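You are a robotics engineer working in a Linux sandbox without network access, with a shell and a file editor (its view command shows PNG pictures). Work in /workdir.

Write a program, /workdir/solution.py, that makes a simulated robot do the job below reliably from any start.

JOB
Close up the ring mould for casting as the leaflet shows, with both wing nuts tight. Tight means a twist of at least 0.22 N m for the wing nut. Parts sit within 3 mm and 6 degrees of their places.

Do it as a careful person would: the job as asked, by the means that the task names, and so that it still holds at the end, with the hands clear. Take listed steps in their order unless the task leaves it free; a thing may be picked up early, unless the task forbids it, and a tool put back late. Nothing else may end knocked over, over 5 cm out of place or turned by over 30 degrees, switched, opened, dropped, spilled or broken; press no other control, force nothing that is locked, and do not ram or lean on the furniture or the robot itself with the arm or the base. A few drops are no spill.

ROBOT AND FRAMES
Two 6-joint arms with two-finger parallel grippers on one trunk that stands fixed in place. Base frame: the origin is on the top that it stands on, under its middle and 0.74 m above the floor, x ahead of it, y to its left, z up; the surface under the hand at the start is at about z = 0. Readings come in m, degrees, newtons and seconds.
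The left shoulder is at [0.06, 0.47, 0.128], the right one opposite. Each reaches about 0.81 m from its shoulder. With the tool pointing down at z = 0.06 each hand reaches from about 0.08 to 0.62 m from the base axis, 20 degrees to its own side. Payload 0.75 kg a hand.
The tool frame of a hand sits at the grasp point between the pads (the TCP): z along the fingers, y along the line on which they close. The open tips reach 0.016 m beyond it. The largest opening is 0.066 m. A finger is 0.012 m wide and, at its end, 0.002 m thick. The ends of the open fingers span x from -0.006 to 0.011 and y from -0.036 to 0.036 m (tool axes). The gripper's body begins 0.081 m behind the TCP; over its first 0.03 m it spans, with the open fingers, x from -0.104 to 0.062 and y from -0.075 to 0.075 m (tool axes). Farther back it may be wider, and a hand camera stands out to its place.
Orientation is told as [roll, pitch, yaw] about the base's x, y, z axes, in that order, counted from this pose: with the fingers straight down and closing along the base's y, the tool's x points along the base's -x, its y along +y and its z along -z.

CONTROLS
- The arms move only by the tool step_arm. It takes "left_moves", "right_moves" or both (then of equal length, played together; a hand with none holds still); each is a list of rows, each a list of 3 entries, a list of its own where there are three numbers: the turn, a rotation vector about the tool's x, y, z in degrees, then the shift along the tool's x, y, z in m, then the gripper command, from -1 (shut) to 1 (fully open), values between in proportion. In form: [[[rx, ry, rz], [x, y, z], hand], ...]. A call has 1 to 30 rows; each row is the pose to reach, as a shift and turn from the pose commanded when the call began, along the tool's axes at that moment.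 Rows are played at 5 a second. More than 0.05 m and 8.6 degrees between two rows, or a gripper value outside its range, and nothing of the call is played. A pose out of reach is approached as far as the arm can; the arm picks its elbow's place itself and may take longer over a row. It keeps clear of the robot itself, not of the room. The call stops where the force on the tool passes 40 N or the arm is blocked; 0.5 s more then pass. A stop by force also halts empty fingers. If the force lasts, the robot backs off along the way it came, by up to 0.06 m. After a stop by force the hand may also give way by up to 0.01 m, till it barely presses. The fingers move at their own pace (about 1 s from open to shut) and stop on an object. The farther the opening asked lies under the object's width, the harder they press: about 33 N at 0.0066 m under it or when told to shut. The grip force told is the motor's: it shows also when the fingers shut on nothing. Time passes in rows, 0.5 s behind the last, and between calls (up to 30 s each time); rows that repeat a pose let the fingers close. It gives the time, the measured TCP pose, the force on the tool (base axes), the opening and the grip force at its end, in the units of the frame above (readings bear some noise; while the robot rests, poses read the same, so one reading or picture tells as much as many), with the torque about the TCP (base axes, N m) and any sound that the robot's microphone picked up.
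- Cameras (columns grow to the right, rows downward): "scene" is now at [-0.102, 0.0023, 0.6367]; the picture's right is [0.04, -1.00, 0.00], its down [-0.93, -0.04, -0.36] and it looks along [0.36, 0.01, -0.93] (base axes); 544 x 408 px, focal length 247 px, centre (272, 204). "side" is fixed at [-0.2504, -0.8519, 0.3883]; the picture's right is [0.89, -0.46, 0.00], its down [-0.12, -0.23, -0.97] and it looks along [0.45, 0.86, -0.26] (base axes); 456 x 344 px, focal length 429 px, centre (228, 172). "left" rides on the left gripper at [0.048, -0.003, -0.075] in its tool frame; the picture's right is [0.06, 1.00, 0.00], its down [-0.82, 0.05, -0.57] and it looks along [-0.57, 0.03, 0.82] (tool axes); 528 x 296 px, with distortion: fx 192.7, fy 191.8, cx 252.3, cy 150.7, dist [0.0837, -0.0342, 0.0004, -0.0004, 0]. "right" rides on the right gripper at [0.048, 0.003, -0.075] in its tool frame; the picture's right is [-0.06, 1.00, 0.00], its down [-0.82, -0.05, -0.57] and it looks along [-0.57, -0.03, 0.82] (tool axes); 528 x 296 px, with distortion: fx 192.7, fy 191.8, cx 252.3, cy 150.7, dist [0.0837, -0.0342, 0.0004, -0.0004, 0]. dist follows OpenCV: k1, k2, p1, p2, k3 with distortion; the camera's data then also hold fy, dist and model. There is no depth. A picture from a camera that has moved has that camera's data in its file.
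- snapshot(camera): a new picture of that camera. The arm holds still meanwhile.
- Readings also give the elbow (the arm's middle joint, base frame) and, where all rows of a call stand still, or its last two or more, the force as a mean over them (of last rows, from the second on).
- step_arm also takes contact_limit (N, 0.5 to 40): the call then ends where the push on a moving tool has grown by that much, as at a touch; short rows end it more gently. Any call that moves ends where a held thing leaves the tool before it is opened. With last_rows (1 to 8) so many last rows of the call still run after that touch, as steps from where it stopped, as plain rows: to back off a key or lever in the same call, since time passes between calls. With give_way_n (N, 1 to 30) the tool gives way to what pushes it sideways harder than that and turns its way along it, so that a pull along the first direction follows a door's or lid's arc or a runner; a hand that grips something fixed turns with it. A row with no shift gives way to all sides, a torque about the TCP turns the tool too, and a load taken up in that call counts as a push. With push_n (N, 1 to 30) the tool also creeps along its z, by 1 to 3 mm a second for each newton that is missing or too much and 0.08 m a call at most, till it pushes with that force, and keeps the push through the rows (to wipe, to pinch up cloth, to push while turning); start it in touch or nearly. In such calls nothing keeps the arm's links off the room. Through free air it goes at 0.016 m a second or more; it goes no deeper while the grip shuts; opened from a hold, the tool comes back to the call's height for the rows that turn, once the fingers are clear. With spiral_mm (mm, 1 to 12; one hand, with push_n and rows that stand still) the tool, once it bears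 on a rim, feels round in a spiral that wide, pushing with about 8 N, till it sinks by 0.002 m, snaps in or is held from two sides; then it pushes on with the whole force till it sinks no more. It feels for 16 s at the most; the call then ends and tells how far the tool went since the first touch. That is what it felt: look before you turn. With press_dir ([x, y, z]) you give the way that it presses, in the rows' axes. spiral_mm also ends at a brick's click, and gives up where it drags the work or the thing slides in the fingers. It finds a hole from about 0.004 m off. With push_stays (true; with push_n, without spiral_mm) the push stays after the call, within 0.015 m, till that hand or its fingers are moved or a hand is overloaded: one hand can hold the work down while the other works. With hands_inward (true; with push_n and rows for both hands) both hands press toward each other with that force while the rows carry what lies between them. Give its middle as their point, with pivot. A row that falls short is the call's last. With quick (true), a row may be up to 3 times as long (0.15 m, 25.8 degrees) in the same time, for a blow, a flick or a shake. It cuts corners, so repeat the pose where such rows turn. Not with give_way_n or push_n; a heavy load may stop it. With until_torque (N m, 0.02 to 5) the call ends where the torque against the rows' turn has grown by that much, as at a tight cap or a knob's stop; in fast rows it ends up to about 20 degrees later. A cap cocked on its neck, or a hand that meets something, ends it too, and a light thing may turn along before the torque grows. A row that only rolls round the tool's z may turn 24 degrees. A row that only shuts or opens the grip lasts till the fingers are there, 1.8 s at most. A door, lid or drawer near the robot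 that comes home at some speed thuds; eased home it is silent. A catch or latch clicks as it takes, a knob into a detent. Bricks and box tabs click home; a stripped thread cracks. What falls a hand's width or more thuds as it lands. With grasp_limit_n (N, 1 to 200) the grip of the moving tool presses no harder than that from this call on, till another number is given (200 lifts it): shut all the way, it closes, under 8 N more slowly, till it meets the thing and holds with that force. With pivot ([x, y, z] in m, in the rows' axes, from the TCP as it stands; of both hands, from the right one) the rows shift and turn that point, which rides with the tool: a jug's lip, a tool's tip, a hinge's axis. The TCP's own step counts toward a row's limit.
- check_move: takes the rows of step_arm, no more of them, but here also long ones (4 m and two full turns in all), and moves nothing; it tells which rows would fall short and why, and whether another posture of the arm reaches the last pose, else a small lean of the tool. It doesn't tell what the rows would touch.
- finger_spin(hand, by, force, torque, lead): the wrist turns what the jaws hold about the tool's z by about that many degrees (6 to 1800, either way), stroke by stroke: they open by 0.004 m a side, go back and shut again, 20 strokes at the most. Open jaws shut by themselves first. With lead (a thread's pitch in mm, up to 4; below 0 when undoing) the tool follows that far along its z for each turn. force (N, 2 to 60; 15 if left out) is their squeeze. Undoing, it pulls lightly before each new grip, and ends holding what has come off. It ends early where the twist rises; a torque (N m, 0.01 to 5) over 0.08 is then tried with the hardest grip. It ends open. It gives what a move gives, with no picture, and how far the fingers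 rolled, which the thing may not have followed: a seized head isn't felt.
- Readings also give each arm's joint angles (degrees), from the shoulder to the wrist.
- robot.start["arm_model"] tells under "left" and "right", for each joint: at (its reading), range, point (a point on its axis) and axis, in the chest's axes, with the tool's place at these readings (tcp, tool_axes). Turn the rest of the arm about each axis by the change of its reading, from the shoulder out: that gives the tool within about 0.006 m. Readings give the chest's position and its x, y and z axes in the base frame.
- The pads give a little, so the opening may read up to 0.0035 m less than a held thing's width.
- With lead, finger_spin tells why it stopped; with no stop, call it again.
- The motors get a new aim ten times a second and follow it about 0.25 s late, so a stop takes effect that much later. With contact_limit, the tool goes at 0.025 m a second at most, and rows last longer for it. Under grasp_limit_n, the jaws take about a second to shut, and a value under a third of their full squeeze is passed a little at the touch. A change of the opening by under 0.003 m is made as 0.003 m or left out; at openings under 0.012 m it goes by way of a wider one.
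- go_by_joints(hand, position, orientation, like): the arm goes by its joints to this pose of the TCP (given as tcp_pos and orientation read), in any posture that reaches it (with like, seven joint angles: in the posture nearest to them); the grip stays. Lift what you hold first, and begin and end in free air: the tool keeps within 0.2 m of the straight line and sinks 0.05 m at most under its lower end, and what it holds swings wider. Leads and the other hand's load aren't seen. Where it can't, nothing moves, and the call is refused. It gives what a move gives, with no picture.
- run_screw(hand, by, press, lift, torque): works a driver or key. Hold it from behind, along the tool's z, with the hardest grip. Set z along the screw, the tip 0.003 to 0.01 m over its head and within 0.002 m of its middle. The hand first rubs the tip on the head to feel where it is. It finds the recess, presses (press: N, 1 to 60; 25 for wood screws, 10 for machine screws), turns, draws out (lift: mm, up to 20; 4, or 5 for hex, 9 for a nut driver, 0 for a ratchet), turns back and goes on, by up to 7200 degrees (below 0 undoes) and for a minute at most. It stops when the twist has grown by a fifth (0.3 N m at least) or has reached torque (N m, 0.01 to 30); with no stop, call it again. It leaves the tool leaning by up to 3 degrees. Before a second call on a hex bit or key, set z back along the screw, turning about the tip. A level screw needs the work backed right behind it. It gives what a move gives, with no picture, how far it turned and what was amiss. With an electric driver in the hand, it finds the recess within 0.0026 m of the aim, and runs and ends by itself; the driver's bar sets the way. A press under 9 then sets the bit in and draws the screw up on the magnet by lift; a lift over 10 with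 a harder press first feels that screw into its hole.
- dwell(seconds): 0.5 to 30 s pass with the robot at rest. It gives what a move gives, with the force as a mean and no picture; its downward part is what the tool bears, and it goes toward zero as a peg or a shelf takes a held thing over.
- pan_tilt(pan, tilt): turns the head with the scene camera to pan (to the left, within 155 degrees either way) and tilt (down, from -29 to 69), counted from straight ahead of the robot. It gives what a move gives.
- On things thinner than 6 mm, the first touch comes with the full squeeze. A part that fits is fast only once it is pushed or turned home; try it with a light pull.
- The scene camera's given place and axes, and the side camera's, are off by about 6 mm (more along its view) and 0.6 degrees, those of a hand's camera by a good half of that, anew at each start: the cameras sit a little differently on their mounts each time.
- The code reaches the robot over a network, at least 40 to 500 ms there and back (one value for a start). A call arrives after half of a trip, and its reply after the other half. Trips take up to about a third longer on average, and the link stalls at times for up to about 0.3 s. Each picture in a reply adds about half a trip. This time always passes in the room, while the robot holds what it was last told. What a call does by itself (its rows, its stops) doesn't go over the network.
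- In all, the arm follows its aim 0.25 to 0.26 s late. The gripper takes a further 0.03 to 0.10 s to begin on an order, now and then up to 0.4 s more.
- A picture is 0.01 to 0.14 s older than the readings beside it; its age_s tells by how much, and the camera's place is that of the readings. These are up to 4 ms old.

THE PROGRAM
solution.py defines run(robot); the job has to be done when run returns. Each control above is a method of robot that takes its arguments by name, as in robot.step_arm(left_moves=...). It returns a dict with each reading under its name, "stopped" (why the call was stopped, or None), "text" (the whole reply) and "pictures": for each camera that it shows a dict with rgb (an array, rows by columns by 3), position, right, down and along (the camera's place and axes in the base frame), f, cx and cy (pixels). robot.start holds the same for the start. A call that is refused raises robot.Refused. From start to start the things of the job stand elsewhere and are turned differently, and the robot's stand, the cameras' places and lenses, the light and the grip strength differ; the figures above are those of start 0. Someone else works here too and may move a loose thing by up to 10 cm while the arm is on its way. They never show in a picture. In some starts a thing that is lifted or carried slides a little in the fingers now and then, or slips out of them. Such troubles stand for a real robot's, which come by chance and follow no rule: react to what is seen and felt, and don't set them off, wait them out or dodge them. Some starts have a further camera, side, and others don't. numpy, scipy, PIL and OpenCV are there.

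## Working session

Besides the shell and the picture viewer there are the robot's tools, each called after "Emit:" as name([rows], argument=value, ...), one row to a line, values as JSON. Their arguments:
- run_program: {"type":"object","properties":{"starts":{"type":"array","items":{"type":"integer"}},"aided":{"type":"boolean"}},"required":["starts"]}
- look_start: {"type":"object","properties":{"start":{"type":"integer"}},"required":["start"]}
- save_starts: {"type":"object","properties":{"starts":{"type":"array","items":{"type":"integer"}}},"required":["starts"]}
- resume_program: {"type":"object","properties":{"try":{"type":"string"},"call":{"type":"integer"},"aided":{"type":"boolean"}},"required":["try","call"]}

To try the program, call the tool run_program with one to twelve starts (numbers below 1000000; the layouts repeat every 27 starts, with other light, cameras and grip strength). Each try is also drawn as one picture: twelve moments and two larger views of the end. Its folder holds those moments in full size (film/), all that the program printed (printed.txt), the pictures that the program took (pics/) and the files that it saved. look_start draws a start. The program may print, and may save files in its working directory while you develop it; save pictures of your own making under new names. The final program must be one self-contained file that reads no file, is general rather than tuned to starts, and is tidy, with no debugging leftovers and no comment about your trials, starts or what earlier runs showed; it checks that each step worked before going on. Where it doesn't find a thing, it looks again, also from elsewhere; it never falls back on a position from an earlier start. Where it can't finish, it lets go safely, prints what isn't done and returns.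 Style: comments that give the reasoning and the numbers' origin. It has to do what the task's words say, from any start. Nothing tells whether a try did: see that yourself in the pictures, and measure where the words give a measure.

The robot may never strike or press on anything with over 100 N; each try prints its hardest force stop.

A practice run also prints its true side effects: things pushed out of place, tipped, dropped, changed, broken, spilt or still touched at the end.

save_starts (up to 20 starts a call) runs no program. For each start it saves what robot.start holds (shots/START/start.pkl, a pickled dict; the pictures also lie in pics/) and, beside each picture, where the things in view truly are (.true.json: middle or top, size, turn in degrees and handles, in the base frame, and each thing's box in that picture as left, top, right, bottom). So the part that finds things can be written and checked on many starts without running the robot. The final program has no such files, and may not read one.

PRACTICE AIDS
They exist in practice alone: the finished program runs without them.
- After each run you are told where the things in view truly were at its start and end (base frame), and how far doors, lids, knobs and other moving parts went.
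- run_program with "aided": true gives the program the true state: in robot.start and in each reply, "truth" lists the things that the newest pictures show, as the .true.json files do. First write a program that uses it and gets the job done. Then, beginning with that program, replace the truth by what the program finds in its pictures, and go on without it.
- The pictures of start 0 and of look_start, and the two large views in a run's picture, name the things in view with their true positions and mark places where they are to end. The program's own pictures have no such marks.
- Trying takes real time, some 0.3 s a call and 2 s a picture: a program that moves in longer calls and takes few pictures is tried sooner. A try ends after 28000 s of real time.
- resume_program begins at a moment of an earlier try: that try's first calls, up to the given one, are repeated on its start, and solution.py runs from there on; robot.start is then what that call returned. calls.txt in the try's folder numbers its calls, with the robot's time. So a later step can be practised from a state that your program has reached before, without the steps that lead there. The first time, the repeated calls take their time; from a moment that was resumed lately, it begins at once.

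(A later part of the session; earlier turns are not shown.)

```bash
cd /workdir; cat src/30_view.py src/40_chain.py src/45_hand.py
```

```text
# ---------------------------------------------------------------- pictures

TWIST_STEPS = [from_twist(row * 1e-5) for row in np.eye(6)]  # for numerical derivatives


class View:
    """A picture with its lens and the camera's pose (x right, y down, z along the view)."""

    def __init__(self, picture):
        self.rgb = picture["rgb"].astype(np.float32)
        self.height, self.width = self.rgb.shape[:2]
        self.camera = pose(picture["position"], squared_up(np.c_[picture["right"], picture["down"], picture["along"]]))
        self.focal = np.array([picture["f"], picture.get("fy", picture["f"])])
        self.centre = np.array([picture["cx"], picture["cy"]])
        self.bend = np.array(picture.get("dist", np.zeros(5)), float)
        self.blind = np.zeros((self.height, self.width), np.float32)  # 1 where the robot is in the way
        self._evidence = {}

    def project(self, points):
        """Pixels of points in the camera's frame."""
        depth = np.maximum(points[..., 2], 1e-3)
        x, y = points[..., 0] / depth, points[..., 1] / depth
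        r2 = np.minimum(x * x + y * y, 2.6)  # beyond the picture's corners the polynomial folds back
        k1, k2, p1, p2, _ = self.bend
        scale = 1 + k1 * r2 + k2 * r2 * r2
        return np.stack([x * scale + 2 * p1 * x * y + p2 * (r2 + 2 * x * x),
                         y * scale + 2 * p2 * x * y + p1 * (r2 + 2 * y * y)], -1) * self.focal + self.centre

    def pixels(self, points):
        """Pixels of points in the base frame."""
        return self.project(carry(inverse(self.camera), points))

    def on_level(self, pixels, height):
        """Where the rays of these pixels meet a level plane."""
        pixels = np.asarray(pixels, float).reshape(-1, 2)
        rays = np.c_[(pixels - self.centre) / self.focal, np.ones(len(pixels))]
        for _ in range(10):
            rays[:, :2] += (pixels - self.project(rays)) / self.focal
        rays = rays @ self.camera[:3, :3].T
        return self.camera[:3, 3] + rays * ((height - self.camera[2, 3]) / rays[:, 2])[:, None]

    def sample(self, pixels, image=None):
        """Interpolated values at an array (rows, columns, 2) of pixels."""
        return cv2.remap(self.rgb if image is None else image, pixels.astype(np.float32), None, cv2.INTER_LINEAR,
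                         borderMode=cv2.BORDER_REPLICATE)

    def shows(self, pixels):
        """Whether the pixels lie in the picture and off the robot."""
        u, v = np.round(np.clip(pixels, -1e4, 1e4)).astype(int).T
        inside = (u > 2) & (u < self.width - 3) & (v > 2) & (v < self.height - 3)
        return (inside & (self.blind[np.clip(v, 0, self.height - 1), np.clip(u, 0, self.width - 1)] < 0.5)).T

    def evidence(self, spread):
        """For eight directions, how clearly (0 to 1) such an edge passes within `spread` pixels."""
        if spread not in self._evidence:
            smooth = cv2.GaussianBlur(self.rgb, (0, 0), 0.8)
            gx, gy = cv2.Sobel(smooth, -1, 1, 0) / 8, cv2.Sobel(smooth, -1, 0, 1) / 8
            xx, xy, yy = (gx * gx).sum(2), (gx * gy).sum(2), (gy * gy).sum(2)
            maps = []
            for a in np.arange(8) * np.pi / 8:
                c, s = np.cos(a), np.sin(a)
                across = np.sqrt(np.maximum(c * c * xx + 2 * c * s * xy + s * s * yy, 0))
                along = np.sqrt(np.maximum(s * s * xx - 2 * c * s * xy + c * c * yy, 0))
                # The grain gives about 1.5 grey levels a pixel; a faint true edge about 6.
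                slope = np.maximum(across - 1.5 * along - 1.5, 0)
                strength = (slope / (slope + 6)).astype(np.float32)
                if spread:
                    disc = cv2.getStructuringElement(cv2.MORPH_ELLIPSE, (2 * spread + 1,) * 2)
                    strength = cv2.GaussianBlur(cv2.dilate(strength, disc), (0, 0), spread / 2)
                maps.append(strength)
            self._evidence[spread] = np.array(maps, np.float16)
        return self._evidence[spread]

    def rate(self, frames, edges, spread=0, par=0.3):
        """How well the edges fit the picture at each of these poses in the camera's frame.

        Hidden samples count as `par`, which is taken off, so that they are neither gain nor loss.
        """
        marks = []
        for chunk in np.array_split(np.asarray(frames), 1 + len(frames) * len(edges) // 300000):
            turned = chunk[:, :3, :3].transpose(0, 2, 1)
            points, ways = edges[:, :3] @ turned + chunk[:, None, :3, 3], edges[:, 3:] @ turned
            pixels = self.project(points)
            flat = ways[..., :2] * points[..., 2:] - points[..., :2] * ways[..., 2:]
            direction = np.round(np.arctan2(flat[..., 0], -flat[..., 1]) * 8 / np.pi).astype(int) % 8
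            u = np.clip(np.round(pixels[..., 0]), 0, self.width - 1).astype(int)
            v = np.clip(np.round(pixels[..., 1]), 0, self.height - 1).astype(int)
            shown = self.shows(pixels) & (points[..., 2] > 0.02)
            marks.append(((self.evidence(spread)[direction, v, u].astype(float) - par) * shown).mean(1))
        return np.concatenate(marks)

    def trace(self, frame, edges, reach):
        """Looks across each edge sample, up to `reach` pixels, for the nearest clear step in colour.

        Returns the samples' points that found one, the steps' pixels and the directions across.
        """
        points = carry(frame, edges[:, :3])
        pixels = self.project(points)
        shown = self.shows(pixels) & (points[:, 2] > 0.02)
        edges, pixels = edges[shown], pixels[shown]
        if not len(edges):
            return np.zeros((0, 3)), np.zeros((0, 2)), np.zeros((0, 2))
        along = self.project(carry(frame, edges[:, :3] + 1e-4 * edges[:, 3:])) - pixels
        along /= norm(along, axis=1)[:, None] + 1e-12
        across = np.c_[along[:, 1], -along[:, 0]]
        steps = np.arange(-reach - 2, reach + 2.01, 0.5)
        path = pixels[:, None] + steps[None, :, None] * across[:, None]
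        profile = sum(self.sample(path + k * along[:, None]) for k in (-1, 0, 1)) / 3
        slope = 2 * norm(gaussian_filter1d(profile, 1.4, axis=1, order=1, mode="nearest"), axis=2)
        middle = slope[:, 1:-1]
        is_peak = (middle >= slope[:, :-2]) & (middle > slope[:, 2:]) & (np.abs(steps[1:-1]) <= reach)
        merit = is_peak * np.sqrt(middle) * np.exp(-0.5 * (steps[1:-1] / reach) ** 2)
        rows, best = np.arange(len(edges)), merit.argmax(1) + 1
        before, top, after = slope[rows, best - 1], slope[rows, best], slope[rows, best + 1]
        offset = steps[best] + 0.25 * (before - after) / np.minimum(before - 2 * top + after, -1e-6)
        found = (merit.max(1) > 0) & (top > 4)
        return edges[found, :3], (pixels + offset[:, None] * across)[found], across[found]


def leeway(tilt, spin, side, lift):
    """Covariance of a twist that may be off so far: about x and y, about z (degrees), along x and y, along z (mm)."""
    return np.diag(np.r_[np.radians([tilt, tilt, spin]), np.array([side, side, lift]) * MM] ** 2)


def refine(sights, start, prior, covariance, reaches=(4, 3, 2, 2)):
    """Fits a pose to the edges in one or more pictures, holding it near `prior` as firmly as `covariance` says.

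    Each sight is (view, camera's pose, edge samples), the camera in the same frame as the pose.
    Returns the pose, the information that the pictures gave on it and the share of samples that agree.
    """
    frame, stiffness = start, np.linalg.inv(covariance)
    for reach in reaches:
        traced = [(view, inverse(camera), *view.trace(inverse(camera) @ frame, edges, reach))
                  for view, camera, edges in sights]

        def misses(trial):
            return np.concatenate([((view.project(carry(back @ trial, points)) - pixels) * across).sum(1)
                                   for view, back, points, pixels, across in traced])

        for _ in range(3):
            miss = misses(frame)
            slopes = np.stack([(misses(frame @ step) - miss) / 1e-5 for step in TWIST_STEPS], 1)
            # A true edge lies within about half a pixel; Cauchy weights drop the others.
            weight = 4 / (1 + (miss / max(reach / 4, 0.4)) ** 2)
            information = slopes.T @ (slopes * weight[:, None])
            pull = slopes.T @ (weight * miss) + stiffness @ to_twist(inverse(prior) @ frame)
            frame = frame @ from_twist(-np.linalg.solve(information + stiffness, pull))
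    shown = sum(view.shows(view.project(carry(inverse(camera) @ frame, edges[:, :3]))).sum()
                for view, camera, edges in sights)
    return frame, information, (np.abs(misses(frame)) < 0.7).sum() / max(shown, 12)


class Fit(NamedTuple):
    frame: np.ndarray
    information: np.ndarray
    share: float  # of the edge samples in view that lie on an edge of the picture
    mark: float  # see View.rate


def locate(view, camera, shape, prior, covariance, trials, spread=2, keep=3, hiders=()):
    """Finds a shape's pose in one picture: rates the trial poses, refines the best few and takes the best.

    `hiders` are other solids that may stand in the way, in the same frame as camera and poses.
    """
    def edges_at(frame):
        edges = shape.seen_from(carry(inverse(frame), camera[:3, 3]))
        for solid in hiders:
            edges = edges[~solid.hides(carry(frame, edges[:, :3]), camera[:3, 3], 1.5 * MM)]
        return edges

    trials, back, fits = np.asarray(trials), inverse(camera), []
    probes = edges_at(prior)
    if len(probes) < 6:
        return Fit(prior, np.zeros((6, 6)), 0.0, -1.0)
    marks = view.rate(back @ trials, probes, spread)
    for _ in range(min(keep, len(trials))):
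        best = trials[marks.argmax()]
        # The next trial has to differ from this one by some pixels.
        pixels = view.project(probes[::5, :3] @ (back @ trials)[:, :3, :3].transpose(0, 2, 1) + (back @ trials)[:, None, :3, 3])
        marks[norm(pixels - pixels[marks.argmax()], axis=2).mean(1) < 2 * spread] = -9
        edges = edges_at(best)
        if len(edges) >= 6:
            frame, information, share = refine([(view, camera, edges)], best, prior, covariance,
                                               (2 * spread, spread + 1, 2, 2))
            fits.append(Fit(frame, information, share, view.rate([back @ frame], edges)[0]))
    return max(fits, key=lambda fit: fit.mark, default=Fit(prior, np.zeros((6, 6)), 0.0, -1.0))


def trials_near(frame, covariance, count):
    """Poses drawn round this one, as far off as the covariance of its twist allows."""
    twists = np.random.default_rng(0).multivariate_normal(np.zeros(6), covariance, count, method="eigh")
    steps = np.tile(np.eye(4), (count, 1, 1))
    steps[:, :3, :3], steps[:, :3, 3] = Rotation.from_rotvec(twists[:, :3]).as_matrix(), twists[:, 3:]
    steps[0] = np.eye(4)
    return frame @ steps


# ---------------------------------------------------------------- the arm's build


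class Chain:
    """Six joints: azimuth, upper arm and elbow in one upright plane, then a wrist whose three axes meet.

    The angles are counted from the arm stretched out along x; the elbow is up and the wrist bends down.
    """

    AXES = np.array([Z, Y, Y, X, Y, X])
    TOOL = turn(Y, 90)  # from the last link, which points along its x, to the tool, which points along its z

    def __init__(self, model, chest):
        real = [0, 1, 3, 4, 5, 6]  # the model's third joint doesn't turn
        points = np.array(model["point"])[real] + chest
        tool = pose(np.add(model["tcp"], chest), squared_up(np.transpose(model["tool_axes"])))
        self.shoulder = points[1]
        self.upper, self.fore, self.hand = norm(np.diff([*points[[1, 2, 4]], tool[:3, 3]], axis=0), axis=1)
        angles = self.solve(tool)
        axes = [link[:3, :3] @ axis for link, axis in zip(self.links(angles), self.AXES)]
        sense = np.sign((axes * np.array(model["axis"])[real]).sum(1))
        travel = np.radians(np.array(model["range"])[real] - np.array(model["at"])[real, None])
        self.low, self.high = np.sort(angles[:, None] + sense[:, None] * travel, axis=1).T
        self.low[[2, 4]] = np.radians(12)  # a straight elbow or wrist can't steer the tool

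    def links(self, angles):
        """The frames of the six links, each at its joint, and of the tool."""
        frames = [pose(self.shoulder)]
        for axis, angle, length in zip(self.AXES, angles, (0, 0, self.upper, self.fore, 0, 0)):
            frames.append(frames[-1] @ from_twist(np.r_[axis * angle, length, 0, 0]))
        return frames[1:] + [frames[-1] @ shift(self.hand) @ self.TOOL]

    def tool(self, angles):
        return self.links(angles)[-1]

    def solve(self, tools):
        """The joint angles for a tool pose, or for an array of them; out of reach, the elbow is straight."""
        x, y, z = (tools[..., :3, 3] - self.hand * tools[..., :3, 2] - self.shoulder).T
        span = np.sqrt(x * x + y * y + z * z)
        azimuth = np.arctan2(y, x)
        elbow = np.arccos(np.clip((span ** 2 - self.upper ** 2 - self.fore ** 2) / (2 * self.upper * self.fore), -1, 1))
        upper = -np.arcsin(z / span) - np.arctan2(self.fore * np.sin(elbow), self.upper + self.fore * np.cos(elbow))
        forearm = Rotation.from_euler("ZY", np.stack([azimuth, upper + elbow], -1))
        wrist = forearm.inv() * Rotation.from_matrix(tools[..., :3, :3] @ self.TOOL[:3, :3].T)
        return np.concatenate([np.stack([azimuth, upper, elbow], -1), wrist.as_euler("XYX")], -1)

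    def room(self, angles):
        """How many degrees the joint nearest to its limit has left."""
        return np.degrees(np.minimum(angles - self.low, self.high - angles).min(-1))


# ---------------------------------------------------------------- the hand and its camera

WIDEST = 66 * MM
# From the tool to its camera, as the data sheet gives it: place, the picture's right, and its view.
MOUNTS = {"left": from_twist([-0.49015, -0.46196, 1.45945, 0.048, -0.00288, -0.0751]),
          "right": from_twist([-0.46916, -0.49799, 1.57445, 0.048, 0.00288, -0.0751])}
MOUNT_LEEWAY = leeway(0.25, 0.25, 2, 5)  # the cameras sit so far off, most of it along the view

# Corners of the finger at +y in the tool's frame (mm, y counted from half the opening), triangulated
# from the hand's pictures: its inner face from root to tip, then its back from tip to root.
FINGER = np.array([[-26.3, 6.8, -53.3], [-1.7, 0.1, 16.0], [5.8, 0.1, 16.0], [8.0, 1.1, 17.3], [20.2, 27.2, -43.4]])
KNUCKLE = np.array([[8.4, 6.5, -41.9], [19.4, 8.05, -53.7]])
TIP = 16 * MM  # how far the finger tips reach beyond the TCP
PAD_X = 2 * MM  # the middle of the tips' width


def both_fingers(points, opening):
    return [(points * MM + Y * opening / 2) * [1, side, 1] for side in (1, -1)]


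def finger_edges(opening):
    edges = []
    for (root, near, far, tip, back), knuckle in zip(both_fingers(FINGER, opening), both_fingers(KNUCKLE, opening)):
        edges += [line(far, near, 4, 0.25), line(near, root, 30, 0.04), line(tip, tip + 0.9 * (back - tip), 24, 0.04),
                  line(*knuckle, 8, 0.1)]
    return np.vstack(edges)


def finger_mask(view, mount, opening):
    """The pixels of a hand's picture that its own fingers cover."""
    mask = np.zeros((view.height, view.width), np.uint8)
    for corners, side in zip(both_fingers(FINGER, opening), (1, -1)):
        outline = view.project(carry(inverse(mount), corners))
        far = outline[-1] + (600 * side, -40)  # the finger's carriage fills the picture's lower corner
        cv2.fillPoly(mask, [np.round([*outline, far, (far[0], 900), (outline[0, 0], 900)]).astype(np.int32)], 1)
    return cv2.dilate(mask, np.ones((5, 5))).astype(np.float32)


def fit_mount(view, side):
    """Where the camera truly sits, from its picture of the wide open fingers: pose, covariance and the fit's share."""
    edges, mount = finger_edges(WIDEST), MOUNTS[side]
    # The tool is fitted in the frame of the camera, so that the camera's leeway has to be carried over.
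    across = adjoint(mount)
    covariance = across @ MOUNT_LEEWAY @ across.T
    trials = trials_near(inverse(mount), 2.5 * covariance, 3000)
    fit = locate(view, np.eye(4), Shape([], [edges]), inverse(mount), covariance, trials)
    back = adjoint(fit.frame)
    return inverse(fit.frame), back @ np.linalg.inv(fit.information / 4 + np.linalg.inv(covariance)) @ back.T, fit.share
```

```bash
cd /workdir; cat src/50_arm.py src/55_room.py
```

```text
# ---------------------------------------------------------------- one arm

SIGHTING_NOISE = leeway(0.12, 0.12, 0.25, 0.25)  # what is left between a calibrated arm and its pictures


class Arm:
    """An arm that learns where it truly is from its pictures of the mould.

    Its poses are true poses in the frame in which the mould was first seen. Its `angles` are those
    that the motors read. Its `flaws` are what lies between the two: an offset for each joint, a
    twist of the arm's foot and a twist of the camera on its mount.
    """

    def __init__(self, robot, side):
        self.robot, self.side = robot, side
        self.chain = Chain(robot.start["arm_model"][side], robot.start["chest position"])
        self.mount, mount_doubt, _ = fit_mount(View(robot.start["pictures"][side]), side)
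        self.flaws = np.zeros(18)
        # The spread of the joints' zeros as calibration shows it; the foot's takes in the scene camera's error.
        self.first_doubt = block_diag(np.diag(np.radians([1.2, 0.7, 0.7, 2.5, 2.5, 2.5]) ** 2),
                                      leeway(0.35, 1.0, 6, 1.5), mount_doubt)
        self.doubt = self.first_doubt
        self.sightings = []
        self.opening = WIDEST
        self.lag = np.zeros((6, 2))  # for each joint, how much more it sags and sticks than `trail` supposes
        self.lag_doubt = np.tile(np.diag(np.radians([0.2, 0.1]) ** 2), (6, 1, 1))
        self.note(robot.start)
        self.aim = self.aim_for(self.angles)

    # ---- where it is

    def note(self, reply):
        self.reply = reply
        roll, pitch, yaw = self.reads("orientation")
        self.angles = self.chain.solve(hand_pose(self.reads("tcp_pos"), yaw, pitch, roll))

    def reads(self, name):
        return np.array(self.reply[f"{self.side}_{name}"])

    @property
    def width(self):
        return float(self.reads("grip_width"))

    def foot(self):
        return pose(self.chain.shoulder) @ from_twist(self.flaws[6:12])

    def links(self, angles):
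        base = self.foot() @ pose(-self.chain.shoulder)
        return [base @ link for link in self.chain.links(angles + self.flaws[:6])]

    @property
    def tool(self):
        return self.links(self.angles)[-1]

    @property
    def lens(self):
        """From the tool to the camera."""
        return self.mount @ from_twist(self.flaws[12:])

    def solve(self, tools):
        return self.chain.solve(pose(self.chain.shoulder) @ inverse(self.foot()) @ tools) - self.flaws[:6]

    def slopes(self, angles, frame):
        """How the camera's twist, told in this frame, follows from the flaws."""
        *links, tool = self.links(angles)
        back = inverse(frame)
        joints = [adjoint(back @ link)[:, :3] @ axis for link, axis in zip(links, Chain.AXES)]
        return np.c_[np.transpose(joints), adjoint(back @ self.foot()), adjoint(back @ tool @ self.lens)]

    def doubt_at(self, view, frame):
        """How far from its place a thing may seem to be in this picture, as the covariance of its twist."""
        slopes = self.slopes(view.angles, frame)
        return slopes @ self.doubt @ slopes.T + SIGHTING_NOISE

    def look(self):
        view = View(self.robot.snapshot(camera=self.side)["pictures"][self.side])
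        view.angles = self.chain.solve(view.camera @ inverse(MOUNTS[self.side]))
        view.camera = self.links(view.angles)[-1] @ self.lens
        view.blind = finger_mask(view, self.lens, self.width)
        return view

    def learn(self, view, mould, fit):
        """Takes in that the mould, which is at `mould`, seemed to be at `fit`, and corrects the view's camera."""
        noise = np.linalg.inv(fit.information / 4 + 1e-3 * np.eye(6)) + SIGHTING_NOISE
        self.sightings.append((view.angles, inverse(view.camera) @ fit.frame, np.linalg.inv(noise)))
        for _ in range(3):
            information = np.linalg.inv(self.first_doubt)
            pull = information @ self.flaws
            for angles, seen, weight in self.sightings:
                miss = to_twist(inverse(mould) @ self.links(angles)[-1] @ self.lens @ seen)
                slopes = self.slopes(angles, mould)
                information += slopes.T @ weight @ slopes
                pull += slopes.T @ weight @ miss
            self.doubt = np.linalg.inv(information)
            self.flaws -= self.doubt @ pull
        view.camera = self.links(view.angles)[-1] @ self.lens

    # ---- how it moves

    def trail(self, angles, sense):
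        """By how much the joints rest beyond their command after turning in this sense (-1 to 1).

        Measured on slow ramps: the shoulder's sag and friction grow with the reach.
        """
        reach = self.chain.upper * np.cos(angles[1]) + self.chain.fore * np.cos(angles[1] + angles[2])
        sag = np.radians([0, 2.4 * reach, 0.4, 0, 0, 0]) + self.lag[:, 0]
        friction = np.radians([0.15, 0.22 + 1.1 * reach, 0.3, 0.15, 0.15, 0.2]) + self.lag[:, 1]
        return sag - friction * sense

    def aim_for(self, angles, sense=0):
        """The commanded pose that leaves the joints at these angles after turning in this sense."""
        return self.chain.tool(angles - self.trail(angles, sense))

    def way(self, start, end, stride, by_joints=False):
        """Joint angles from start to end. The TCP goes evenly round the shoulder, outward and upward, or else the joints do."""
        ends = np.array([self.chain.tool(start)[:3, 3], self.chain.tool(end)[:3, 3]]) - self.chain.shoulder
        count = int(max(norm(ends[1] - ends[0]), 0.28 * np.abs(end - start).max()) / stride) + 1
        parts = np.arange(1, count + 1)[:, None] / count
        path = start + (end - start) * parts
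        if by_joints:
            return path
        tools = np.array([self.chain.tool(angles) for angles in path])
        polar = np.c_[np.hypot(*ends[:, :2].T), np.arctan2(ends[:, 1], ends[:, 0]), ends[:, 2]]
        radius, azimuth, height = (polar[0] + (polar[1] - polar[0]) * parts).T
        tools[:, :3, 3] = np.c_[radius * np.cos(azimuth), radius * np.sin(azimuth), height] + self.chain.shoulder
        return self.chain.solve(tools)

    def play(self, twists, **options):
        """One call of rows, as twists from the commanded pose. Returns why the robot stopped early, or None."""
        grip = 2 * self.opening / WIDEST - 1
        rows = [[np.degrees(twist[:3]).tolist(), twist[3:].tolist(), grip] for twist in twists]
        self.note(self.robot.step_arm(**{f"{self.side}_moves": rows}, **options))
        self.aim = self.aim_for(self.angles) if self.reply["stopped"] else self.aim @ from_twist(twists[-1])
        return self.reply["stopped"]

    def command(self, aims):
        """Leads the commanded pose through these poses, or till the robot stops."""
        fine, last = [], self.aim
        for aim in aims:
            gap = gap_between(last, aim)
            count = int(max(norm(gap[3:]) / 0.048, np.degrees(norm(gap[:3])) / 8.4)) + 1  # a row's limits
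            fine += [nudged(last, gap * k / count) for k in range(1, count + 1)]
            last = aim
        # Twenty rows turn by less than half a turn, so that their rotation vectors don't wrap.
        for chunk in np.array_split(fine, (len(fine) + 19) // 20):
            if self.play([to_twist(inverse(self.aim) @ aim) for aim in chunk]):
                return self.reply["stopped"]
        return None

    def follow(self, path, rest=2, free=True, drift=0.0):
        """Moves along these joint angles, with the command ahead by what the joints will trail.

        The joints count as turning by `drift` more in each row than they do.
        """
        senses = np.tanh((np.diff([self.angles, *path], axis=0) + drift) / np.radians(0.04))
        aims = [self.aim_for(angles, sense) for angles, sense in zip(path, senses)]
        travel = np.abs(path[-1] - self.angles)
        stopped = self.command(aims + aims[-1:] * rest)
        if free and not stopped:
            self.learn_lag(self.angles - path[-1], senses[-1], travel)
        return stopped

    def learn_lag(self, misses, senses, travel):
        """A Kalman filter for each joint's sag and friction; the sag is known less well after a long way."""
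        for joint in np.flatnonzero((np.abs(senses) > 0.7) & (np.abs(misses) < np.radians(1))):
            doubt, slope = self.lag_doubt[joint], np.array([1, -senses[joint]])
            doubt += np.diag([np.radians(0.05) ** 2 + (0.01 * min(travel[joint], 0.3)) ** 2, np.radians(0.03) ** 2])
            gain = doubt @ slope / (slope @ doubt @ slope + np.radians(0.1) ** 2)
            self.lag[joint] += gain * misses[joint]
            doubt -= np.outer(gain, slope @ doubt)

    def move(self, tool, stride=0.03, **options):
        return self.follow(self.way(self.angles, self.solve(tool), stride), **options)

    def sink(self, tool, free=True):
        """A small step down to this pose.

        No joint is turned back against a descent for the sake of a small error: crossing the
        shoulder's friction takes a centimetre of command and ends farther off than before.
        """
        goal = self.solve(tool)
        return self.follow([goal], 1, free, drift=goal - self.solve(shift(z=3 * MM) @ tool))

    def roll(self, degrees, pace=23, **options):
        """Turns the last joint alone, clockwise as seen from behind the hand, at `pace` degrees a row."""
        count = int(np.ceil(abs(degrees) / pace))
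        angles = np.radians(degrees) * np.r_[1:count + 1, count] / count
        return self.play([np.r_[0, 0, angle, 0, 0, 0] for angle in angles], **options)

    def set_opening(self, opening):
        self.opening = opening
        self.play(np.zeros((3, 6)))
        return self.width

    def take_aim(self):
        """Makes the commanded pose known again after a call that moved it by itself."""
        aim = self.aim_for(self.angles)
        orientation = Rotation.from_matrix(aim[:3, :3] @ FINGERS_DOWN).as_euler("xyz", degrees=True)
        self.note(self.robot.go_by_joints(hand=self.side, position=aim[:3, 3].tolist(), orientation=orientation.tolist(),
                                          like=self.reads("joint angles").tolist()))
        self.aim = aim


# ---------------------------------------------------------------- room to move

# The robot's own fixed parts, measured from the hands' pictures: the head's post, and the arms' feet.
POST = [rod(0, 0, 50, 0, 40), block(0, 0, 74, 74, 40, 53), rod(0, 0, 33, 53, 102),
        rod(0, 0, 18, 0, 450).moved(shift(-0.003, 0, 0.1) @ turn(Y, -20))]
FEET = [solid for y in (470, -470) for solid in (rod(60, y, 102, 0, 12), rod(60, y, 72, 0, 150), block(-60, y, 100, 104, 0, 70))]
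# The robot's own guard against meeting itself keeps the hand 15 to 35 mm farther from the feet.
GUARDED = [solid for y in (470, -470) for solid in (rod(60, y, 115, 0, 85), rod(60, y, 85, 0, 165))]

# The hand behind the fingers, in the tool's frame: rail, small camera, motor, big camera housing, wrist.
HAND_BODY = [block(-1, 0, 52, 156, -106, -62), block(42, 0, 36, 22, -92, -70), block(-8, 0, 62, 52, -140, -106),
             block(-80, 0, 70, 52, -148, -100), block(0, 0, 64, 64, -230, -140)]


def arm_solids(arm, with_hand):
    """The upper arm and the forearm as they stand now, and if asked for the hand."""
    _, shoulder, elbow, _, wrist, _, tool = arm.links(arm.angles)
    solids = [limb(shoulder[:3, 3], elbow[:3, 3], 0.05), limb(elbow[:3, 3], wrist[:3, 3], 0.05)]
    if with_hand:
        solids += [solid.moved(tool) for solid in HAND_BODY + [block(-2, 0, 50, 130, -62, 17)]]
    return solids


BODY_SKIN = skin(HAND_BODY, 0.02)


def hand_points(opening):
    """Points on the hand, in the tool's frame. Each finger is a wedge that grows from its tip to its root."""
    points = []
    for back in (0, 3, 6, 10, 14, 19, 25, 32, 40, 50, 62, 74):
        grown = min(back, 62)
        for x in np.linspace(-2 - 0.36 * grown, 7 + 0.22 * grown, 3 + grown // 20):
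            points += [(x, y, 16 - back) for y in (0.1 * grown, 1.5 + 0.43 * grown)]
    return np.vstack([*both_fingers(np.array(points), opening), BODY_SKIN])


def clearance(tools, points, solids, enough=0.03):
    """For each tool pose, how near the points that ride with it come to the solids."""
    clouds = points @ tools[:, :3, :3].transpose(0, 2, 1) + tools[:, None, :3, 3]
    low, high = clouds.min(1), clouds.max(1)
    gaps = np.full(len(tools), enough)
    for solid in solids:
        middle, reach = solid.frame[:3, 3], np.abs(solid.frame[:3, :3]) @ solid.half + enough
        near = ((low < middle + reach) & (high > middle - reach)).all(1)
        if near.any():
            gaps[near] = np.minimum(gaps[near], solid.distance(clouds[near]).min(1))
    return gaps


def lowest(tools, points):
    """For each tool pose, the height of the lowest point."""
    return (tools[:, 2, :3] @ points.T).min(1) + tools[:, 2, 3]


def route(arm, goal, points, solids):
    """Joint angles that lead through free air to the goal, or None.

    The direct way comes first; then ways that draw the hand up and toward its shoulder at either end.
    Ways by the joints come last: they swing wider, but can't take a joint to its limit.
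    """
    def drawn_in(tool, inward, up):
        out = (tool[:3, 3] - arm.chain.shoulder) * [1, 1, 0]
        return shift(*(up * Z - out / norm(out) * min(inward, max(norm(out) - 0.25, 0)))) @ tool

    start, solids = arm.tool, solids + GUARDED
    ends = np.array([start, goal])
    # 15 mm cover what the joints trail on the way; an end that has less sets the measure.
    wanted = min(0.015, clearance(ends, points, solids).min() - 2 * MM, lowest(ends, points).min() - 2 * MM)
    detours = [(0, 0), (0, 0.025), (0.03, 0.05), (0.09, 0.03), (0, 0.12), (0.09, 0.08), (0.18, 0.08), (0.28, 0.12)]
    pairs = sorted(itertools.product(detours, repeat=2), key=np.sum)
    for by_joints, (leave, arrive) in itertools.product((False, True), pairs):
        stops = [drawn_in(tool, *detour) for tool, detour in ((start, leave), (goal, arrive)) if any(detour)]
        knots = [arm.angles, *arm.solve(np.array(stops + [goal]))]
        if arm.chain.room(np.array(knots[1:])).min() < 1:
            continue
        path = np.vstack([arm.way(a, b, 0.012, by_joints) for a, b in zip(knots, knots[1:])])
        tools = np.array([arm.links(angles)[-1] for angles in path])
        if (arm.chain.room(path).min() > min(1, arm.chain.room(arm.angles) - 1)
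                and min(clearance(tools, points, solids).min(), lowest(tools, points).min()) > wanted):
            return np.vstack([arm.way(a, b, 0.03, by_joints) for a, b in zip(knots, knots[1:])])
    return None


def comfort(arm, tools, backs, opening, solids):
    """How good each tool pose is to work at, with the way to it from a pose farther back; -inf if it won't do."""
    points, solids = hand_points(opening), solids + GUARDED
    # The tips may just touch the table, but not where one leads: the other would never get to the part.
    slant = np.abs(tools[:, 2, 1])
    usable = (lowest(tools, points) > (10 * slant - 0.8) * MM) & (lowest(tools, BODY_SKIN) > 8 * MM)
    room = np.minimum(arm.chain.room(arm.solve(tools)), arm.chain.room(arm.solve(backs)))
    usable &= room > 4
    marks = np.full(len(tools), -np.inf)
    if usable.any():
        tools, backs = tools[usable], backs[usable]
        stages = [tools * (1 - part) + backs * part for part in (0, 0.3, 0.65, 1)]
        gap = np.min([clearance(stage, points, solids) for stage in stages], 0) / MM
        body_gap = np.min([clearance(stage, BODY_SKIN, solids) for stage in stages[::3]], 0) / MM
        marks[usable] = np.where((gap > 1) & (body_gap > 4), -12 / np.maximum(gap, 1) - 40 / np.maximum(body_gap, 1)
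                                 - 15 / np.minimum(room[usable], 30) - 10 * slant[usable], -np.inf)
    return marks


def rolled_to(arm, tool, degrees):
    """The tool's pose, rolled about its own z till the last joint stands at this angle."""
    return tool @ turn(Z, degrees - np.degrees(arm.solve(tool)[5]))
```

```bash
cd /workdir; cat src/60_finding.py
```

```text
# ---------------------------------------------------------------- finding things on the mat

AREA = np.array([[-0.1, -0.58], [0.62, 0.6]])  # the part of the table in front of the robot


def cover(view, solids, grow):
    """The pixels that these solids cover when they are grown by so much."""
    mask = np.zeros((view.height, view.width), np.uint8)
    for solid in solids:
        grown = Solid(inverse(view.camera) @ solid.frame, solid.half + grow, solid.is_round)
        points = skin([grown], max(grown.half.min() / 2, grown.half.max() / 8))
        pixels = view.project(points[points[:, 2] > 0.02])
        if len(pixels):
            cv2.fillConvexPoly(mask, cv2.convexHull(np.round(pixels).astype(np.int32)), 1)
    return mask > 0


class Colours:
    """A picture sorted into green mat and bare things, these into dark, light and warm (brass, wood).

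    `fine` is the distance at which its camera shows the parts well enough to tell them apart.
    """

    def __init__(self, view, hiders, fine=0.25):
        self.view, self.hiders, self.fine = view, hiders, fine
        self.hidden = cover(view, hiders, 4 * MM) | (view.blind > 0.5)
        red, green, blue = cv2.GaussianBlur(view.rgb, (0, 0), 0.6).transpose(2, 0, 1)
        greenness = (green - red) / (green + red + 10)  # about 0.2 on the mat, in shadow too, and 0 on metal
        is_mat = cv2.erode(((greenness > 0.12) & (green > 50) & ~self.hidden).astype(np.uint8), np.ones((3, 3))) > 0
        mat, bright = (np.median(greenness[is_mat]), np.median(green[is_mat])) if is_mat.sum() > 500 else (0.2, 130)
        light = np.clip((red / bright - 0.68) / 0.15, 0, 1)  # black steel has 0.6 at most, bright steel 0.9 at least
        warm = np.clip(((red - blue) / (red + blue + 10) - 0.14) / 0.08, 0, 1)
        # Brass that mirrors the mat is a dark olive.
        self.bare = np.clip(1.6 - 2.2 * greenness / mat, 0, 1) * (1 - warm * (1 - light))
        glare = np.clip((red - 235) / 15, 0, 1)  # it takes the colour out of brass
        self.tones = {"dark": self.bare * (1 - light), "light": self.bare * light * (1 - warm),
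                      "warm": self.bare * light * np.maximum(warm, glare), "any": self.bare}
        # What stands on the table is seen against the mat, not against wall or floor.
        table = np.zeros(is_mat.shape, np.uint8)
        if is_mat.any():
            cv2.fillConvexPoly(table, cv2.convexHull(cv2.findNonZero(is_mat.astype(np.uint8))), 1)
        self.hidden |= table == 0
        self.hidden[[0, -1]] = self.hidden[:, [0, -1]] = True

    def likeness(self, tone, face, surround, spots):
        """For each spot, how well the face has this tone and its surround the mat's, and what share of it is in view."""
        frames = inverse(self.view.camera) @ spots
        places = []
        for points in (face, surround):
            pixels = self.view.project(points @ frames[:, :3, :3].transpose(0, 2, 1) + frames[:, None, :3, 3])
            pixels = np.clip(np.round(pixels), 0, [self.view.width - 1, self.view.height - 1]).astype(int)
            places.append((pixels[..., 1], pixels[..., 0]))
        (inner, outer), image = places, self.tones[tone]
        share = 1 - self.hidden[inner].mean(1)
        # A known neighbour may stand in the surround, but not one of the same tone: the face might be its rim.
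        amiss = np.where(self.hidden[outer], image[outer], self.bare[outer]).mean(1)
        return (image[inner] * ~self.hidden[inner]).mean(1) / np.maximum(share, 0.3) - 1.3 * amiss, share

    def judge(self, thing, others=()):
        """The thing as it fits this picture best near its place, and the weight of this picture's word on it."""
        rest, spot, eye = thing.rest, thing.spot, self.view.camera[:3, 3]
        distance = norm(thing.middle - eye)
        if distance > 1.7 * self.fine or not self.view.shows(self.view.pixels(carry(spot, rest.face))).any():
            return thing, 0.0
        face, surround = carry(spot, rest.face), carry(spot, rest.surround)
        behind = eye + (surround - eye) * (eye[2] / (eye[2] - surround[:, 2:]))
        free, clear = np.ones(len(face), bool), np.ones(len(surround), bool)
        for solid in solids_of(others):
            free &= ~solid.hides(face, eye, 2 * MM)
        for solid in solids_of([thing, *others]):
            clear &= ~solid.hides(behind, eye, 0.3 * MM)
        if free.mean() < 0.6 or clear.mean() < 0.2:
            return thing, 0.0
        # Right under the hand, bright steel mirrors the dark hand; but from so near, the shape tells enough.
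        tone = "any" if thing.kind.tone == "light" and distance < 0.17 else thing.kind.tone
        probes = tone, rest.face[free], rest.surround[clear]
        share = self.likeness(*probes, spot[None])[1][0] * free.mean()
        for scale in (1.2, 0.5):
            trials = trials_near(spot, leeway(0, 4 * scale * (len(rest.yaws) > 1), scale * rest.step / MM, 0), 100)
            marks, shares = self.likeness(*probes, trials)
            best = np.argsort(-marks - 0.5 * shares)[:4]
            spot = nudged(spot, np.mean([gap_between(spot, trial) for trial in trials[best]], 0))
        weight = min((self.fine / distance) ** 3, 3) * np.clip((min(share, shares[best[0]]) - 0.6) / 0.35, 0, 1) ** 2
        # The edges tell the rests apart, which may be much alike in colour.
        frame = spot @ rest.frame
        edges = rest.shape.seen_from(carry(inverse(frame), eye))
        sharpness = self.view.rate([inverse(self.view.camera) @ frame], edges, 1)[0]
        return Thing(thing.kind, frame, rest, max(marks[best[0]], 0) * (0.85 + 0.6 * sharpness)), weight

    def sees(self, points):
        """Whether the camera has a clear and near view of each point."""
        eye = self.view.camera[:3, 3]
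        seen = self.view.shows(self.view.pixels(points)) & (norm(points - eye, axis=1) < 1.4 * self.fine)
        for solid in self.hiders:
            seen[seen] = ~solid.hides(points[seen], eye)
        return seen

    def guesses(self, kind):
        """Things of this kind that the picture seems to show."""
        pixels = np.argwhere((self.tones[kind.tone] > 0.5) & ~self.hidden)[:, ::-1]
        for rest in kind.rests:
            seeds = self.view.on_level(pixels, rest.face[0, 2])
            seeds = seeds[((seeds[:, :2] > AREA[0]) & (seeds[:, :2] < AREA[1])).all(1)
                          & (norm(seeds - self.view.camera[:3, 3], axis=1) < 1.5 * self.fine)]
            seeds = np.unique(np.round(seeds[:, :2] / rest.step), axis=0) * rest.step
            spots = np.tile([turn(Z, yaw) @ shift(*-rest.face[0, :2]) for yaw in rest.yaws], (len(seeds), 1, 1))
            spots[:, :2, 3] += np.repeat(seeds, len(rest.yaws), 0)
            for probes, least in ((6, 0.0), (20, 0.1), (90, 0.2)):  # a few probes rule out most poses
                marks, shares = self.likeness(kind.tone, rest.face[:probes], rest.surround[:probes], spots)
                likely = (marks > least) & (shares > 0.65)
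                spots, marks = spots[likely], (marks + 0.5 * shares)[likely]
            for _ in range(kind.count + 3):
                if not len(spots):
                    break
                best = spots[marks.argmax()]
                thing, weight = self.judge(Thing(kind, best @ rest.frame, rest))
                if weight > 0.05 and thing.mark > 0.5:
                    yield thing
                apart = norm(spots[:, :2, 3] - best[:2, 3], axis=1) > rest.size / 3
                spots, marks = spots[apart], marks[apart]


def weighed(thing, pictures, others, mark, weight):
    """The thing as all the pictures have it, counting in an earlier opinion of this mark and weight."""
    others = [other for other in others if not other.overlaps(thing)]
    seen = [(Thing(thing.kind, thing.frame, thing.rest, mark), weight)] + [colours.judge(thing, others) for colours in pictures]
    marks, weights = np.transpose([(one.mark, weight) for one, weight in seen])
    step = np.average([gap_between(thing.spot, one.spot) for one, _ in seen], 0, (weights * marks) ** 2 + 1e-9)
    return Thing(thing.kind, nudged(thing.spot, step) @ thing.rest.frame, thing.rest, np.average(marks, 0, weights))


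def distinct(guesses):
    """The guesses that are worth keeping: of those that are much the same, the best."""
    kept = []
    for thing in sorted(guesses, key=lambda thing: -thing.mark):
        if thing.mark > 0.4 and not any(thing.is_much_like(other, 5 * MM) for other in kept):
            kept.append(thing)
    return kept


def best_of(things, wanted):
    """The surest things that can all be there, up to the wanted number of each kind."""
    chosen = []
    # Standing upright is the more likely, and a corner of a large thing may pass for a small one.
    for thing in sorted(things, key=lambda t: -t.mark - 0.04 * (t.rest is t.kind.rests[0]) - (t.rest.size > 0.1)):
        if (thing.mark > 0.58 and sum(other.kind is thing.kind for other in chosen) < wanted[thing.kind]
                and not any(thing.overlaps(other) for other in chosen)):
            chosen.append(thing)
    return chosen


def close_fit(view, thing, covariance, hiders=()):
    """The thing's pose from its edges; the covariance is that of the twist of its spot on the table."""
    shape = thing.rest.shape.moved(thing.rest.frame)
    fit = locate(view, view.camera, shape, thing.spot, covariance, trials_near(thing.spot, covariance, 600), hiders=hiders)
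    return fit._replace(frame=fit.frame @ thing.rest.frame)


def outlines(kind, rest, spots, pictures):
    """Things at these spots, rated by their edges alone in all the pictures: the best of each 4 cm square."""
    middles = spots + Thing(kind, rest.frame, rest).middle
    seen, bare = np.array([colours.sees(middles) for colours in pictures]), np.zeros(len(spots))
    for colours, shown in zip(pictures, seen):
        u, v = np.round(colours.view.pixels(middles[shown])).astype(int).T
        bare[shown] += cv2.dilate(colours.bare, np.ones((5, 5)))[v, u]
    # A spot that shows as plain mat has nothing on it.
    likely = np.flatnonzero((seen.sum(0) > 1) & (bare > 0.6 * seen.sum(0)))
    squares = np.round(spots[likely] / 0.04)
    for square in np.unique(squares, axis=0):
        here, things = likely[(squares == square).all(1)], []
        for yaw in rest.yaws:
            frames, marks = np.tile(turn(Z, yaw) @ rest.frame, (len(here), 1, 1)), np.zeros(len(here))
            frames[:, :3, 3] += spots[here]
            for colours, shown in zip(pictures, seen[:, here]):
                if shown.any():
                    camera = colours.view.camera
                    edges = rest.shape.seen_from(carry(inverse(frames[len(here) // 2]), camera[:3, 3]))
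                    marks[shown] += colours.view.rate(inverse(camera) @ frames[shown], edges, 2)
            marks /= seen[:, here].sum(0) + 1  # what few pictures show counts less
            things.append(Thing(kind, frames[marks.argmax()], rest, marks.max()))
        yield max(things, key=lambda thing: thing.mark)


def propped(kind, place, pictures):
    """Fits of a large part near this place that need not lie level, since it may have come down on something."""
    rest, span = kind.rests[0], around(0.21, 0.015)
    frames = np.array([shift(place[0] + x, place[1] + y, z) @ turn(Z, yaw)
                       for x, y, z, yaw in lattice(span, span, (0.01, 0.04), range(0, 180, 10))])
    marks = np.zeros(len(frames))
    for colours in pictures:
        tone = np.multiply(*colours.likeness(kind.tone, rest.face[:30], rest.surround[:30], frames))
        if (likely := tone > 0.05).any():
            view = colours.view
            marks[likely] += tone[likely] / 2 + view.rate(inverse(view.camera) @ frames[likely], kind.shape.edges[::2], 6)

    def sights(frame):
        return [(view, view.camera, kind.shape.seen_from(carry(inverse(frame), view.camera[:3, 3]))) for view in views]

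    for _ in range(5):
        frame = frames[marks.argmax()]
        # The next start has to differ from this one by 4 cm, or by as much at 10 cm from its middle.
        marks[norm((frames - frame)[:, :3, [0, 3]] * [0.1, 1], axis=(1, 2)) < 0.04] = -np.inf
        if views := [colours.view for colours in pictures if colours.sees(frame[None, :3, 3])[0]]:
            for scale, spread in ((1, 6), (0.5, 4), (0.25, 2)):
                trials = trials_near(frame, scale ** 2 * leeway(8, 6, 12, 15), 3000)
                frame = trials[np.argmax(sum(view.rate(inverse(camera) @ trials, edges, spread)
                                             for view, camera, edges in sights(frame)))]
            frame, _, share = refine(sights(frame), frame, frame, leeway(3, 3, 5, 5), (5, 4, 3, 2, 2))
            yield Thing(kind, frame, rest, share)
```

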